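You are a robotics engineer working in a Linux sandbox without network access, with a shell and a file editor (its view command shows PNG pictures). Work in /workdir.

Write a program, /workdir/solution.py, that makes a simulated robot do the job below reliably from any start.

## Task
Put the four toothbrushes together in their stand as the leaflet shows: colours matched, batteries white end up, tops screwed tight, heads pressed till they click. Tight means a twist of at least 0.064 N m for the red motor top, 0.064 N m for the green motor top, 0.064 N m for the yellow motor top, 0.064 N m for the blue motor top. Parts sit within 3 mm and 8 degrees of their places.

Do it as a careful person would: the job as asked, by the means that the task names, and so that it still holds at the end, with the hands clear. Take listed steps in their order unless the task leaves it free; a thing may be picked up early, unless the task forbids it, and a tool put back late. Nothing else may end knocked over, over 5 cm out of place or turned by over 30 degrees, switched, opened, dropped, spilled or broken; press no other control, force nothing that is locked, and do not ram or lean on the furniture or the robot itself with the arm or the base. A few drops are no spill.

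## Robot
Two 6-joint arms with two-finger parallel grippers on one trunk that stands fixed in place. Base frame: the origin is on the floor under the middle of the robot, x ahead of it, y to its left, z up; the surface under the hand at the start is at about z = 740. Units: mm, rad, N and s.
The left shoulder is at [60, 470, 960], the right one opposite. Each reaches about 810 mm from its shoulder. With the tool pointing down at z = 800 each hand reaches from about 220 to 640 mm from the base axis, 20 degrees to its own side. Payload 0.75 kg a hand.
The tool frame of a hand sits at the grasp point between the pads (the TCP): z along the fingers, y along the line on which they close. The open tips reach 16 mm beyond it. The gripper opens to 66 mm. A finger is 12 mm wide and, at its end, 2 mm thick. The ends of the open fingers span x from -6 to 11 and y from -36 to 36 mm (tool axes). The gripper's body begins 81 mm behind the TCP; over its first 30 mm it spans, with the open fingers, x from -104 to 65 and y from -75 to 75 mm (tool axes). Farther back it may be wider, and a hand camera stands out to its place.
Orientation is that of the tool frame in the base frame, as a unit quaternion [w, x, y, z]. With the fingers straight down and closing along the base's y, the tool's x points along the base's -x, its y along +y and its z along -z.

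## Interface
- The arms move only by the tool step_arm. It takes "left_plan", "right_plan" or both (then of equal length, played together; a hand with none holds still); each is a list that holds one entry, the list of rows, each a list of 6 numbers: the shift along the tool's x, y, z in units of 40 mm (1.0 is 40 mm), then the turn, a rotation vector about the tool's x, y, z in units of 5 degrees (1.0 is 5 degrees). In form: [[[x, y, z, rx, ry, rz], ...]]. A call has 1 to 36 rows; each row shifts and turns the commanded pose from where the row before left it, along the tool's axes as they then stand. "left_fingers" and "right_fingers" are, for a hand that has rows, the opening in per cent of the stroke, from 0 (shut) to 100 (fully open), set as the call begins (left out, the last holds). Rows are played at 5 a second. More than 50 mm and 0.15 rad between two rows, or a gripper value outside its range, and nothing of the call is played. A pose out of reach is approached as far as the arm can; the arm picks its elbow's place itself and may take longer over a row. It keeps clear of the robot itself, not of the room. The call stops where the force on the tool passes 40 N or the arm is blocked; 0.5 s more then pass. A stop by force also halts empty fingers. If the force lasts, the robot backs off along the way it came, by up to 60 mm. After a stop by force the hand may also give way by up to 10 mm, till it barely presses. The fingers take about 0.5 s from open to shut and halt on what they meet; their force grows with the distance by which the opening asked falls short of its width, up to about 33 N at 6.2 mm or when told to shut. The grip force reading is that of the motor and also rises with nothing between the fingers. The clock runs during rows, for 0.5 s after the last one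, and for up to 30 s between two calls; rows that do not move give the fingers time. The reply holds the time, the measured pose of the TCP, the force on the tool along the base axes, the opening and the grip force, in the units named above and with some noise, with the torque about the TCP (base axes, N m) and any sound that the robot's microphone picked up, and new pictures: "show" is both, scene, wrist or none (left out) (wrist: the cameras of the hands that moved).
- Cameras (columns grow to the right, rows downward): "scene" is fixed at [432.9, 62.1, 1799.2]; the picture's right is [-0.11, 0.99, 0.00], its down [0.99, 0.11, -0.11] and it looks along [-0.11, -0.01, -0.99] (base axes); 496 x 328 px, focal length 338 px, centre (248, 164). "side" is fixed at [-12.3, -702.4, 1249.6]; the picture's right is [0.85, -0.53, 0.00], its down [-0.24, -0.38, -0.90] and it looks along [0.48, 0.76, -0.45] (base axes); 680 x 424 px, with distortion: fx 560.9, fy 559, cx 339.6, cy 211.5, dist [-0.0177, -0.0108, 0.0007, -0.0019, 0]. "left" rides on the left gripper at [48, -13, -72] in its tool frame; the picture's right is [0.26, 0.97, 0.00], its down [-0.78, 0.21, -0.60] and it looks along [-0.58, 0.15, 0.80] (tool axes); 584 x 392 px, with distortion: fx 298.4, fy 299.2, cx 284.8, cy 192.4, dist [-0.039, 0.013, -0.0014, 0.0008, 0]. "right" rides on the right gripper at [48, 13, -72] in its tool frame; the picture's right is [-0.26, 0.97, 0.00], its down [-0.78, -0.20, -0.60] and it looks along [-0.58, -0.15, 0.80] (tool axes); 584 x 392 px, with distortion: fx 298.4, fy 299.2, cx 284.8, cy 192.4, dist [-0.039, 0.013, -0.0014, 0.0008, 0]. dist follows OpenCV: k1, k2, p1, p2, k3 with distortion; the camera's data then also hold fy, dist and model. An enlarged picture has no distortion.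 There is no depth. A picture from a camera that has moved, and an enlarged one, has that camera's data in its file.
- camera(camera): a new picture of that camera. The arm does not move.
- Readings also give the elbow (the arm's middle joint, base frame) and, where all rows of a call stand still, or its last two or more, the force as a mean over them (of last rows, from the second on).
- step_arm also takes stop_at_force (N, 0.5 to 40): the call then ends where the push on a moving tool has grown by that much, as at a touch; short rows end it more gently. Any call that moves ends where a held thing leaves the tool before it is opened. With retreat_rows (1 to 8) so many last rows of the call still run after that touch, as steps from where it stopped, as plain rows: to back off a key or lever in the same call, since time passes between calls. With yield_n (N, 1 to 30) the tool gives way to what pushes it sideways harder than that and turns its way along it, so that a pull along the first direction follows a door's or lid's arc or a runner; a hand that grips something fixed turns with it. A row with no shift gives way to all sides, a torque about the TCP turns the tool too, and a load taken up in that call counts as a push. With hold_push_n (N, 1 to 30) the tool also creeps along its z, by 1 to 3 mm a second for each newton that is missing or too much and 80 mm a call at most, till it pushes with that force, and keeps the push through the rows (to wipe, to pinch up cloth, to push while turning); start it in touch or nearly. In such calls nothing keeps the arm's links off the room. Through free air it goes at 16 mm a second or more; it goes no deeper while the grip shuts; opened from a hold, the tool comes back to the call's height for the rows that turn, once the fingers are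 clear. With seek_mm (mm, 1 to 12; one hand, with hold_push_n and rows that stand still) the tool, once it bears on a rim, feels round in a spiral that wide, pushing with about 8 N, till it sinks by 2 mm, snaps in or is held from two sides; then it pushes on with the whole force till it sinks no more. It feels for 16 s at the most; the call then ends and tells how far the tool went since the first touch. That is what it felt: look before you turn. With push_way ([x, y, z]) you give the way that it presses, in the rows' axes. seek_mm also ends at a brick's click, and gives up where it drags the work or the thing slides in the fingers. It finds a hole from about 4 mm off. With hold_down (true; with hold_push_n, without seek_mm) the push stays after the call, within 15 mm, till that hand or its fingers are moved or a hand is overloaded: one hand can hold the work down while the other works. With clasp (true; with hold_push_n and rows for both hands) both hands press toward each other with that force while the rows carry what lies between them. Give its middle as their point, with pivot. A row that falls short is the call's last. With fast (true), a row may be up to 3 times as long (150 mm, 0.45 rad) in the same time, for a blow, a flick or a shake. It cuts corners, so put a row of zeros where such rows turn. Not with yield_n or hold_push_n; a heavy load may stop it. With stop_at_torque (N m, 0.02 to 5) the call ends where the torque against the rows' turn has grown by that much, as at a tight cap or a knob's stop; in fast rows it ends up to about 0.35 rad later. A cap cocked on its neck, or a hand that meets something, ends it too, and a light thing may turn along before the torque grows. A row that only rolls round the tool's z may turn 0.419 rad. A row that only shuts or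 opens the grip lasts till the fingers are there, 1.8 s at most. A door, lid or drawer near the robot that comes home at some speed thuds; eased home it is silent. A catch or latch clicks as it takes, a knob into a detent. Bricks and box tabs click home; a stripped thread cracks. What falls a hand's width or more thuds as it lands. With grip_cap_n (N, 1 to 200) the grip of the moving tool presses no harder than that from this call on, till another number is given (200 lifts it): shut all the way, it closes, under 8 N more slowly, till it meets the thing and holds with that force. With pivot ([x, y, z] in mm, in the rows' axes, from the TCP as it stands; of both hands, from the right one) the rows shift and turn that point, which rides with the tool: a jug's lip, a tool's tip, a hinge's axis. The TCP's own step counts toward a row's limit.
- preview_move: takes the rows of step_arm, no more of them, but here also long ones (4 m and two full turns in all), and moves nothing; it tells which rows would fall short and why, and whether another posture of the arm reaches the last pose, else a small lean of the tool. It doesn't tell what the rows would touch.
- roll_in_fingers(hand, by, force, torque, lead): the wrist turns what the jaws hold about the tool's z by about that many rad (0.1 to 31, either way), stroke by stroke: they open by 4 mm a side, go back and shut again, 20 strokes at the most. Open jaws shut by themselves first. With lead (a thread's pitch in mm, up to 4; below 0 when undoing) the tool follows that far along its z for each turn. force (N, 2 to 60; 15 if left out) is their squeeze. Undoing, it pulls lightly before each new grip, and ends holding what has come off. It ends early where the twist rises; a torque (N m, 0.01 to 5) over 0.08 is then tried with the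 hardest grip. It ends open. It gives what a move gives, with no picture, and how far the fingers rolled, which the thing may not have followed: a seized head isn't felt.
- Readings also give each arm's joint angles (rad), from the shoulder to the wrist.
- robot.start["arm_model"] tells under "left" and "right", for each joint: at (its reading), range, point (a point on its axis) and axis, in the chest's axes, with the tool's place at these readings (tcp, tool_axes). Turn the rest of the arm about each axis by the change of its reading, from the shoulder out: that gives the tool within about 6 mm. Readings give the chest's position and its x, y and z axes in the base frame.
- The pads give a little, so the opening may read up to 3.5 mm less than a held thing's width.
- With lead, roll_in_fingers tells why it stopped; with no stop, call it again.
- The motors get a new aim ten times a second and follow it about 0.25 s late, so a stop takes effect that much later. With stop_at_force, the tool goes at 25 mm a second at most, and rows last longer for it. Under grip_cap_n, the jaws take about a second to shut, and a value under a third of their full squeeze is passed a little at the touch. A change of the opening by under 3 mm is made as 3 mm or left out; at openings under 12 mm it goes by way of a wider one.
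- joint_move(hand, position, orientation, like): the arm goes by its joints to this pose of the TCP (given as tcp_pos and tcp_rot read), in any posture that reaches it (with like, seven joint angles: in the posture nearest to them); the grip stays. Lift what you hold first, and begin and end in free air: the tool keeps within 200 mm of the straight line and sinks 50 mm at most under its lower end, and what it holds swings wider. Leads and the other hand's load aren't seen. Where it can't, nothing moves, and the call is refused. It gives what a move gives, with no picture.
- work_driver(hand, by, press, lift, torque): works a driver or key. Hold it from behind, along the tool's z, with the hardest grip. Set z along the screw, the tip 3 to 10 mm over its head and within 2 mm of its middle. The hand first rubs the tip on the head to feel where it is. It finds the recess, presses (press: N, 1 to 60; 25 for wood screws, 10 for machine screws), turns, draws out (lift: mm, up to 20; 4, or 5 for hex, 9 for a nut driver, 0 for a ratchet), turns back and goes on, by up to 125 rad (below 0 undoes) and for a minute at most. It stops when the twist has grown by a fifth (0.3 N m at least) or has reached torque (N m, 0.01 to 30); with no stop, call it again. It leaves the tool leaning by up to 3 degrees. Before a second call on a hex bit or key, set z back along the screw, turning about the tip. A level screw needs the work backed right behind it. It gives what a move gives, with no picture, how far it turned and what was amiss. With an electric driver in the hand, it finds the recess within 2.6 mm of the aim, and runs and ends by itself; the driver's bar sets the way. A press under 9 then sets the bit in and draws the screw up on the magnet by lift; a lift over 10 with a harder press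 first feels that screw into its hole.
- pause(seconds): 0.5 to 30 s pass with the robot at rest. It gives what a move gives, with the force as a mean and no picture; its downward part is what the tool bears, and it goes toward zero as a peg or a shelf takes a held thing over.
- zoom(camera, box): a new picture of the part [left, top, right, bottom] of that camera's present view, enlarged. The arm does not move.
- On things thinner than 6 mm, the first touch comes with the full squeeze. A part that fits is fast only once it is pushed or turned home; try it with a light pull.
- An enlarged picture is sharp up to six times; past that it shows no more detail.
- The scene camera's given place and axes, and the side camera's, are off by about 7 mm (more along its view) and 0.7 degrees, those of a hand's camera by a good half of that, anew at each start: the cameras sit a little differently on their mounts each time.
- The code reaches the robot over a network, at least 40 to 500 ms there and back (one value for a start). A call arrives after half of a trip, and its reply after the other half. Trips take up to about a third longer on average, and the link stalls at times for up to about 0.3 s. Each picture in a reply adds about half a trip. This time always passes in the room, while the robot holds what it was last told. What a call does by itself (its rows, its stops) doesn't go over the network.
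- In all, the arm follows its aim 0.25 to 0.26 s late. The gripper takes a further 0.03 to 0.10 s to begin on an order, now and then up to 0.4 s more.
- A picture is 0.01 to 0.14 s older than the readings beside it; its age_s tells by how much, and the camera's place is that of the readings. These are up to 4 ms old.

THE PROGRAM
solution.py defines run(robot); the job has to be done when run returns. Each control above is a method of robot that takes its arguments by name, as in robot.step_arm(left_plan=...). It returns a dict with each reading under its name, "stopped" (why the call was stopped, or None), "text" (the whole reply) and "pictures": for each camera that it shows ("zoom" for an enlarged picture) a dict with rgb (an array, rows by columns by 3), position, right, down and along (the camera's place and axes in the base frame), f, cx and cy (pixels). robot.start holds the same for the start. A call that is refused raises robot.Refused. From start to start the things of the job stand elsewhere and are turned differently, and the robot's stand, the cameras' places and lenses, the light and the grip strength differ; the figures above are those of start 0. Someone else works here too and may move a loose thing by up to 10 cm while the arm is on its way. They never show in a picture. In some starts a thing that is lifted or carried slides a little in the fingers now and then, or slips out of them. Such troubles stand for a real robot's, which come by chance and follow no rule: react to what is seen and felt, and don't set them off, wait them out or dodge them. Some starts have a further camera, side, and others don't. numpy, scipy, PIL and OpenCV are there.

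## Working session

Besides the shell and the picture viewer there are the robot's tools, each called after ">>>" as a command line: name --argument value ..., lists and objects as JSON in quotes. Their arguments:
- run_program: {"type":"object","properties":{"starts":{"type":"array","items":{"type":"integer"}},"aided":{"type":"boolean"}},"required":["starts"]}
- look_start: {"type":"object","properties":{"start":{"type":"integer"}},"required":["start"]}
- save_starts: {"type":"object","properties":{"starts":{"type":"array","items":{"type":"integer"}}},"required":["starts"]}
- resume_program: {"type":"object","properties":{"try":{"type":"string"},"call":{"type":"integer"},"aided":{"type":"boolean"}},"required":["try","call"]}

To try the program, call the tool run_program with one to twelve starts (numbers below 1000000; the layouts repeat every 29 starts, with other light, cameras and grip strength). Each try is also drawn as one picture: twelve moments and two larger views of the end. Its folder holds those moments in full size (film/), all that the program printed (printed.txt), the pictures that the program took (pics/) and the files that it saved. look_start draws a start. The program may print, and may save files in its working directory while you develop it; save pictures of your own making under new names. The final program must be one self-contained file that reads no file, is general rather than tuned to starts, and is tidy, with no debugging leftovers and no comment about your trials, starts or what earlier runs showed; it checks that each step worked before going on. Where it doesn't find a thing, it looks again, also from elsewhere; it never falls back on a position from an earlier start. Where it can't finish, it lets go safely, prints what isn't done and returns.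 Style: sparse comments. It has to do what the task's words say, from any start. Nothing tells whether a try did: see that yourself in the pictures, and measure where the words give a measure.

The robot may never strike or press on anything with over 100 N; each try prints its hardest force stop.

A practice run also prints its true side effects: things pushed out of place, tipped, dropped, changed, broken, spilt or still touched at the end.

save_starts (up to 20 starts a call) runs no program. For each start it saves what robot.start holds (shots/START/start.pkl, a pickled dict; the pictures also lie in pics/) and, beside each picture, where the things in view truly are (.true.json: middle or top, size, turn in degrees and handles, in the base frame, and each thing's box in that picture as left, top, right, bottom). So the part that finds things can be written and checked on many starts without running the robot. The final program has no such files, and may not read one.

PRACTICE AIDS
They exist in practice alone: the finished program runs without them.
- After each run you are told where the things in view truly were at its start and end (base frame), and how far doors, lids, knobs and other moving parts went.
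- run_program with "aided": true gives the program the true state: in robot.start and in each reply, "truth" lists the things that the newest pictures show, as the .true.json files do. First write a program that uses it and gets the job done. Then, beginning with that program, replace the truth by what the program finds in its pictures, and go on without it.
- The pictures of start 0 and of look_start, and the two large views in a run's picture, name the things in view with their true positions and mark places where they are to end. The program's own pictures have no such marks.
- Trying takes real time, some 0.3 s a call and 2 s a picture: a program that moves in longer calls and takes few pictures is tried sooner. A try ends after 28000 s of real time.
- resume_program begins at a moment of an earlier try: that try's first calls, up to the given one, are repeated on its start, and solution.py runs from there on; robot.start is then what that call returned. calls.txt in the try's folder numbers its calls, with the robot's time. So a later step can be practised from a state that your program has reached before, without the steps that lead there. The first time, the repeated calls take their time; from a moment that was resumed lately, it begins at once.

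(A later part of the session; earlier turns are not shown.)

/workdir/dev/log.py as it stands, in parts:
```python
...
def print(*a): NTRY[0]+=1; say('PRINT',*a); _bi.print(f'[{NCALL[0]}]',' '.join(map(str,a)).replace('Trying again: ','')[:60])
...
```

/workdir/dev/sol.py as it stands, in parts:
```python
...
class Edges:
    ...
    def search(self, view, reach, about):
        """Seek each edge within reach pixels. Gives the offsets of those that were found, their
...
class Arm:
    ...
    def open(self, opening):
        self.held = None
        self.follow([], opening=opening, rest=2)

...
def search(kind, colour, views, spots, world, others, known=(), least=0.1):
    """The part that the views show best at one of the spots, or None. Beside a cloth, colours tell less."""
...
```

View /workdir/tmp/m_end.png

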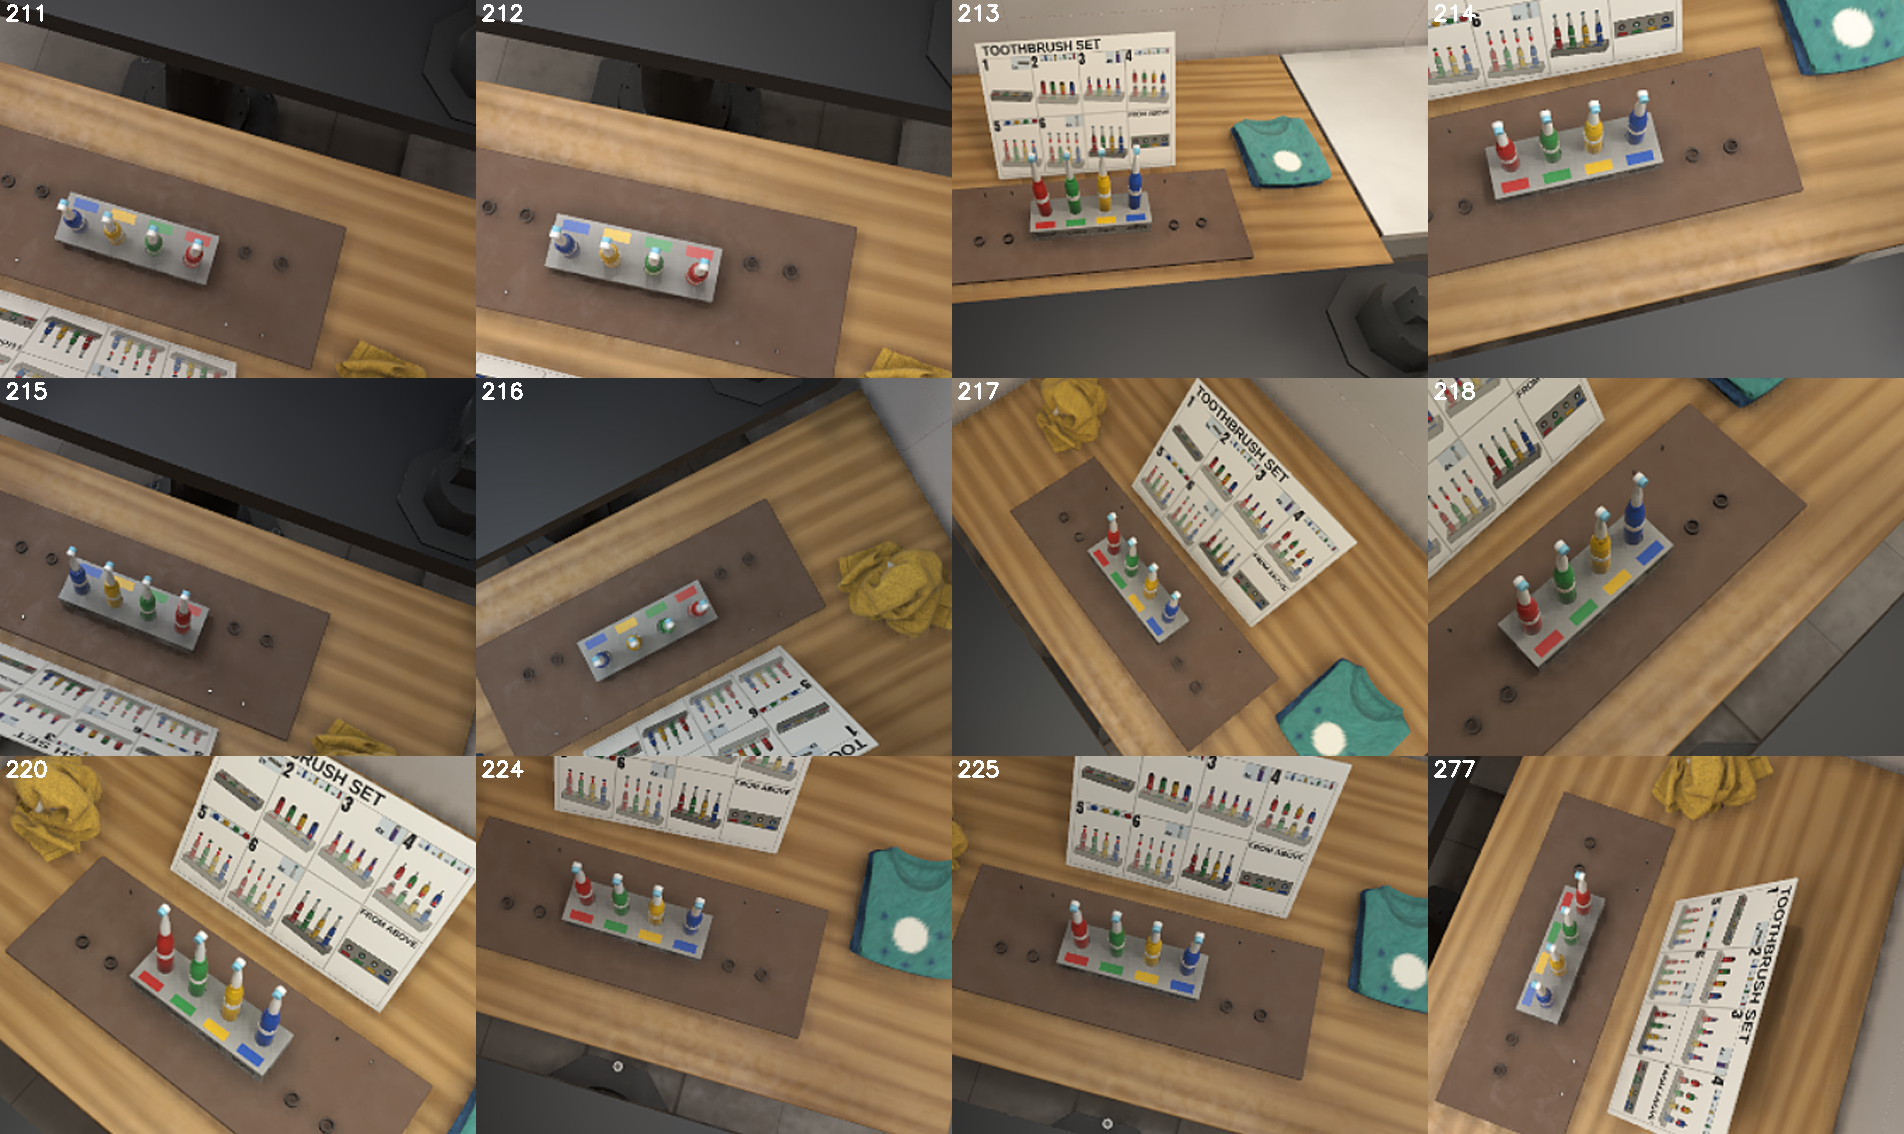

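View /workdir/tmp/m_heads.png

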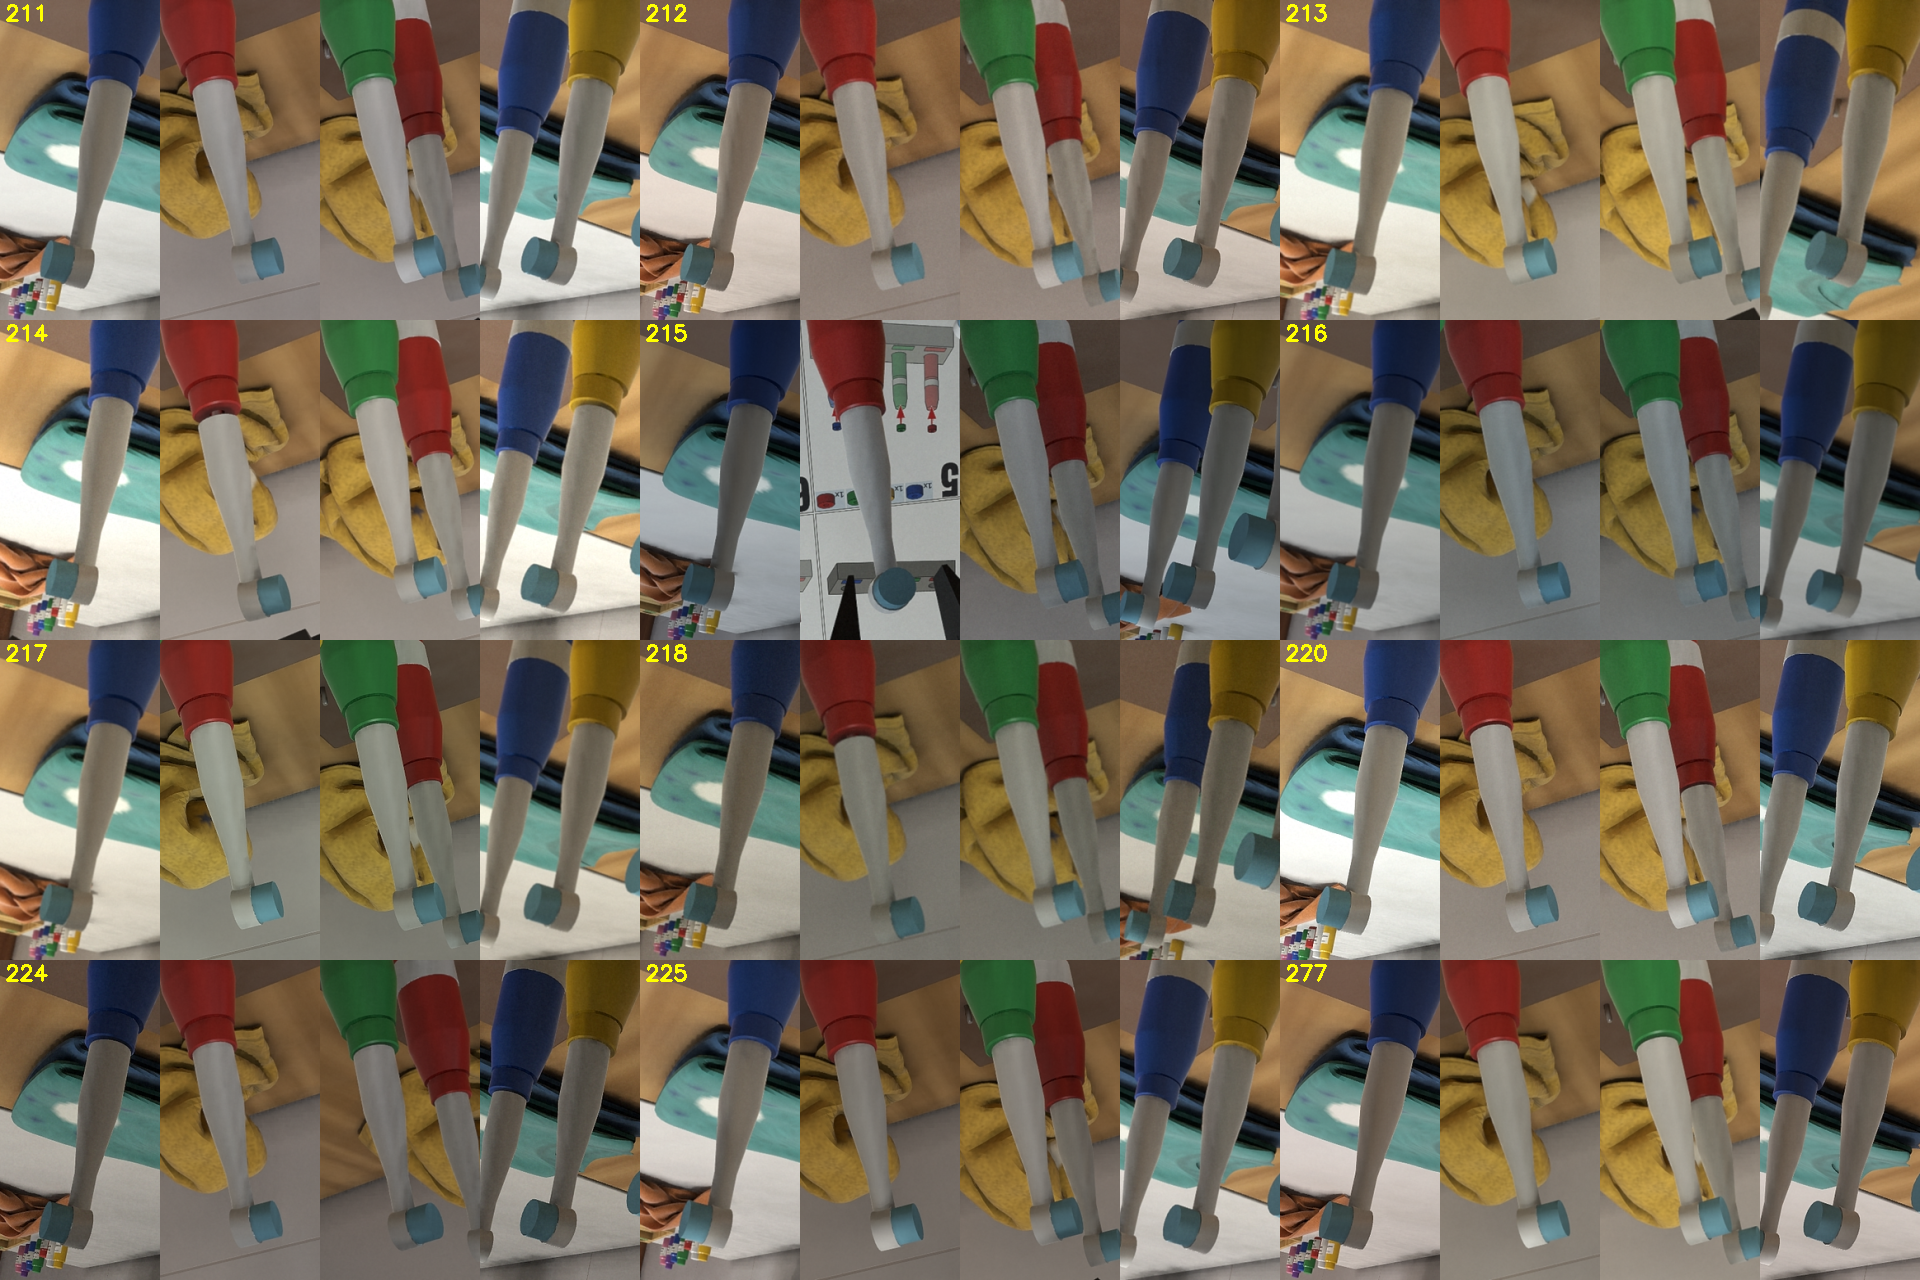

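View /workdir/tmp/m_seams.png

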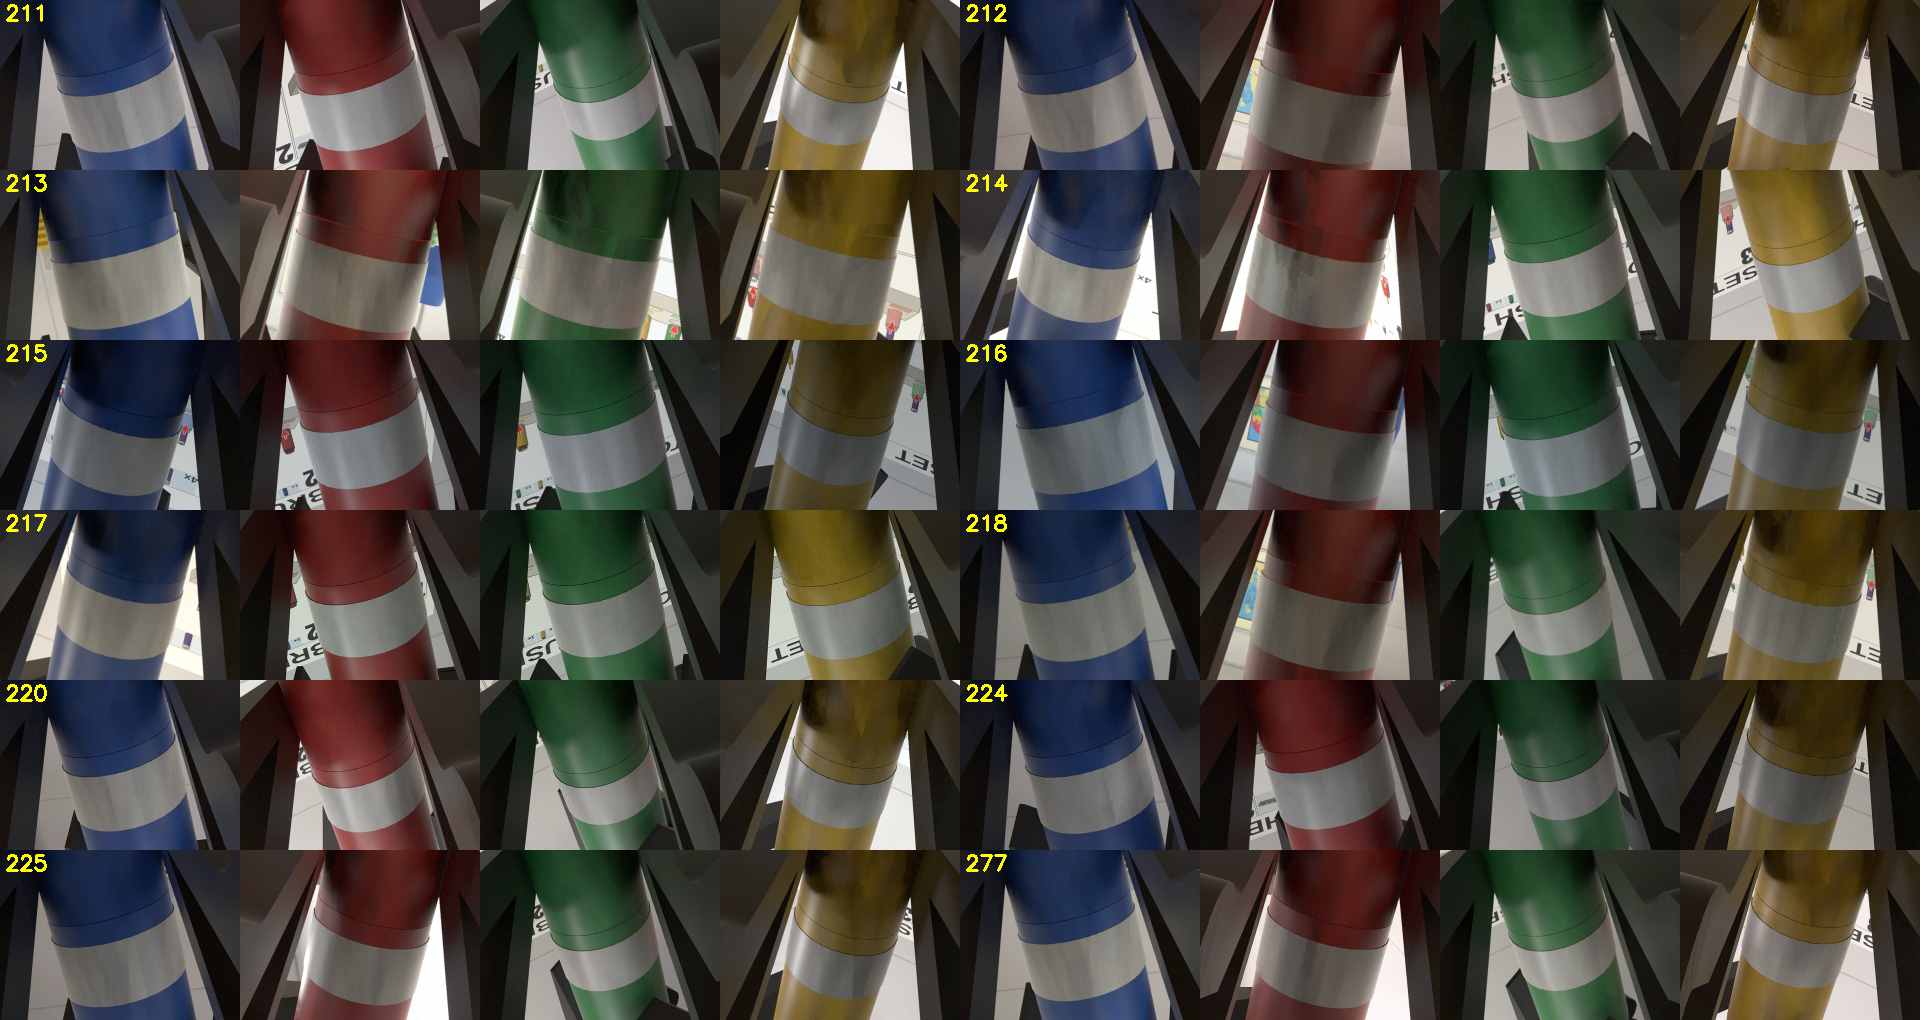

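```bash
cd /workdir && grep -n "clicked" solution.py | cut -c1-150; grep -h -i "click" runs/04[0-4]_start*/log.txt | sed 's/^\[[^]]*\]//' | cut -c1-70 | sed 's/[0-9.-]\+/N/g' | sort | uniq -c | sort -rn | head -5; f=$(ls -d runs/041_start* | head -1); grep -A22 "MOUNT head red" $f/log.txt | grep -v "settle\|view\|align" | cut -c1-170 | tail -5; grep "glimpse head" $f/log.txt | head -1 | cut -c1-200
```

```text
751:        self.robot, self.readings, self.clicked = robot, robot.start, False
760:        self.clicked = self.clicked or bool(re.search('heard:.*(snap|click)', reply['text']))
1056:            if self.link.clicked or start[2, 3] - self.T[2, 3] > depth:
2086:            return self.link.clicked or -10.7 < gap_of(part) < -2.5
2134:        self.link.clicked = False
2168:            return kind == 'head' and self.link.clicked
2170:        high = {'top': 8.5, 'head': 3 if self.link.clicked else 1.6}.get(kind, 3)
2294:                self.link.clicked = self.link.clicked and part.point(0)[2] < goal[2, 3] + 2.5
[706 1686s]    draw way [0.7 0.7 0. ] lean 0.00
[707 1692s]    watch right from [ -56. -200.   83.]
[708 1692s]    held True foot [ 0.8  0.1 -1.4] turn [ 0.5  0.3 -0.1] [0.81, 0.57, 0.74, 0.68, 0.5, 0.59] [0.54, 0.72] 
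[708 1692s]    draw way [0.7 0.7 0. ] lean 0.00
[711 1696s]    held True foot [ 0.3 -0.5  0.1] turn [-0.  -0.7 -1.7] [0.88, 0.59, 0.87, 0.77, 0.55, 0.6] [0.5, 0.82] 
[695 1657s]   glimpse head True [-0.1  0.1  0.3] [ 0.   0.6 -1.9] [0.94, 0.95, 0.5, 0.29, 0.79, 0.94, 0.94, 0.84, 0.71] 
```

```bash
cd /workdir && export OMP_NUM_THREADS=1 OPENBLAS_NUM_THREADS=1 && grep -h -i "snap" runs/041_start*/log.txt | head -2 | cut -c1-160; python3 - <<'E'
import glob,re,collections
rows=[]
for f in sorted(glob.glob('/workdir/runs/0[34]*_start*/log.txt')):
    if int(f.split('/')[-2][:3])<36: continue
    heard=False; z=None; head=False
    for l in open(f):
        if 'MOUNT' in l:
            head='MOUNT head' in l; name=l.split('MOUNT')[1].strip()
            if not rows or rows[-1][4] or rows[-1][1]!=name: heard=False
        if not head: continue
        if re.search('snap|click',l): heard=True
        m=re.search(r'glimpse head True \[([^\]]*)\]',l)
        if m: z=float(m[1].split()[2])
        m=re.search(r'inspect .* (True|False)',l)
        if m: rows.append((f.split('/')[-2],name,heard,z,m[1]=='True'))
print(collections.Counter((r[2],r[4]) for r in rows),'(heard, accepted)')
print('not heard',[(r[0],r[3],r[4]) for r in rows if not r[2]])
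print('heard, highest',sorted((r[3] for r in rows if r[2] and r[3] is not None),reverse=True)[:15])
E
```

```text
[691 1653s]   > ['heard: snap']
[722 1713s]   > ['heard: snap']
Counter({(True, True): 170, (False, False): 8}) (heard, accepted)
not heard [('038_start143', 4.4, False), ('038_start143', 4.0, False), ('043_start175', 4.8, False), ('043_start175', 4.3, False), ('044_start185', 4.5, False), ('044_start185', 4.1, False), ('044_start186', 4.7, False), ('044_start186', 5.1, False)]
heard, highest [2.8, 2.1, 1.8, 1.6, 1.6, 1.6, 1.6, 1.5, 1.4, 1.3, 1.2, 1.1, 1.1, 1.0, 1.0]
```

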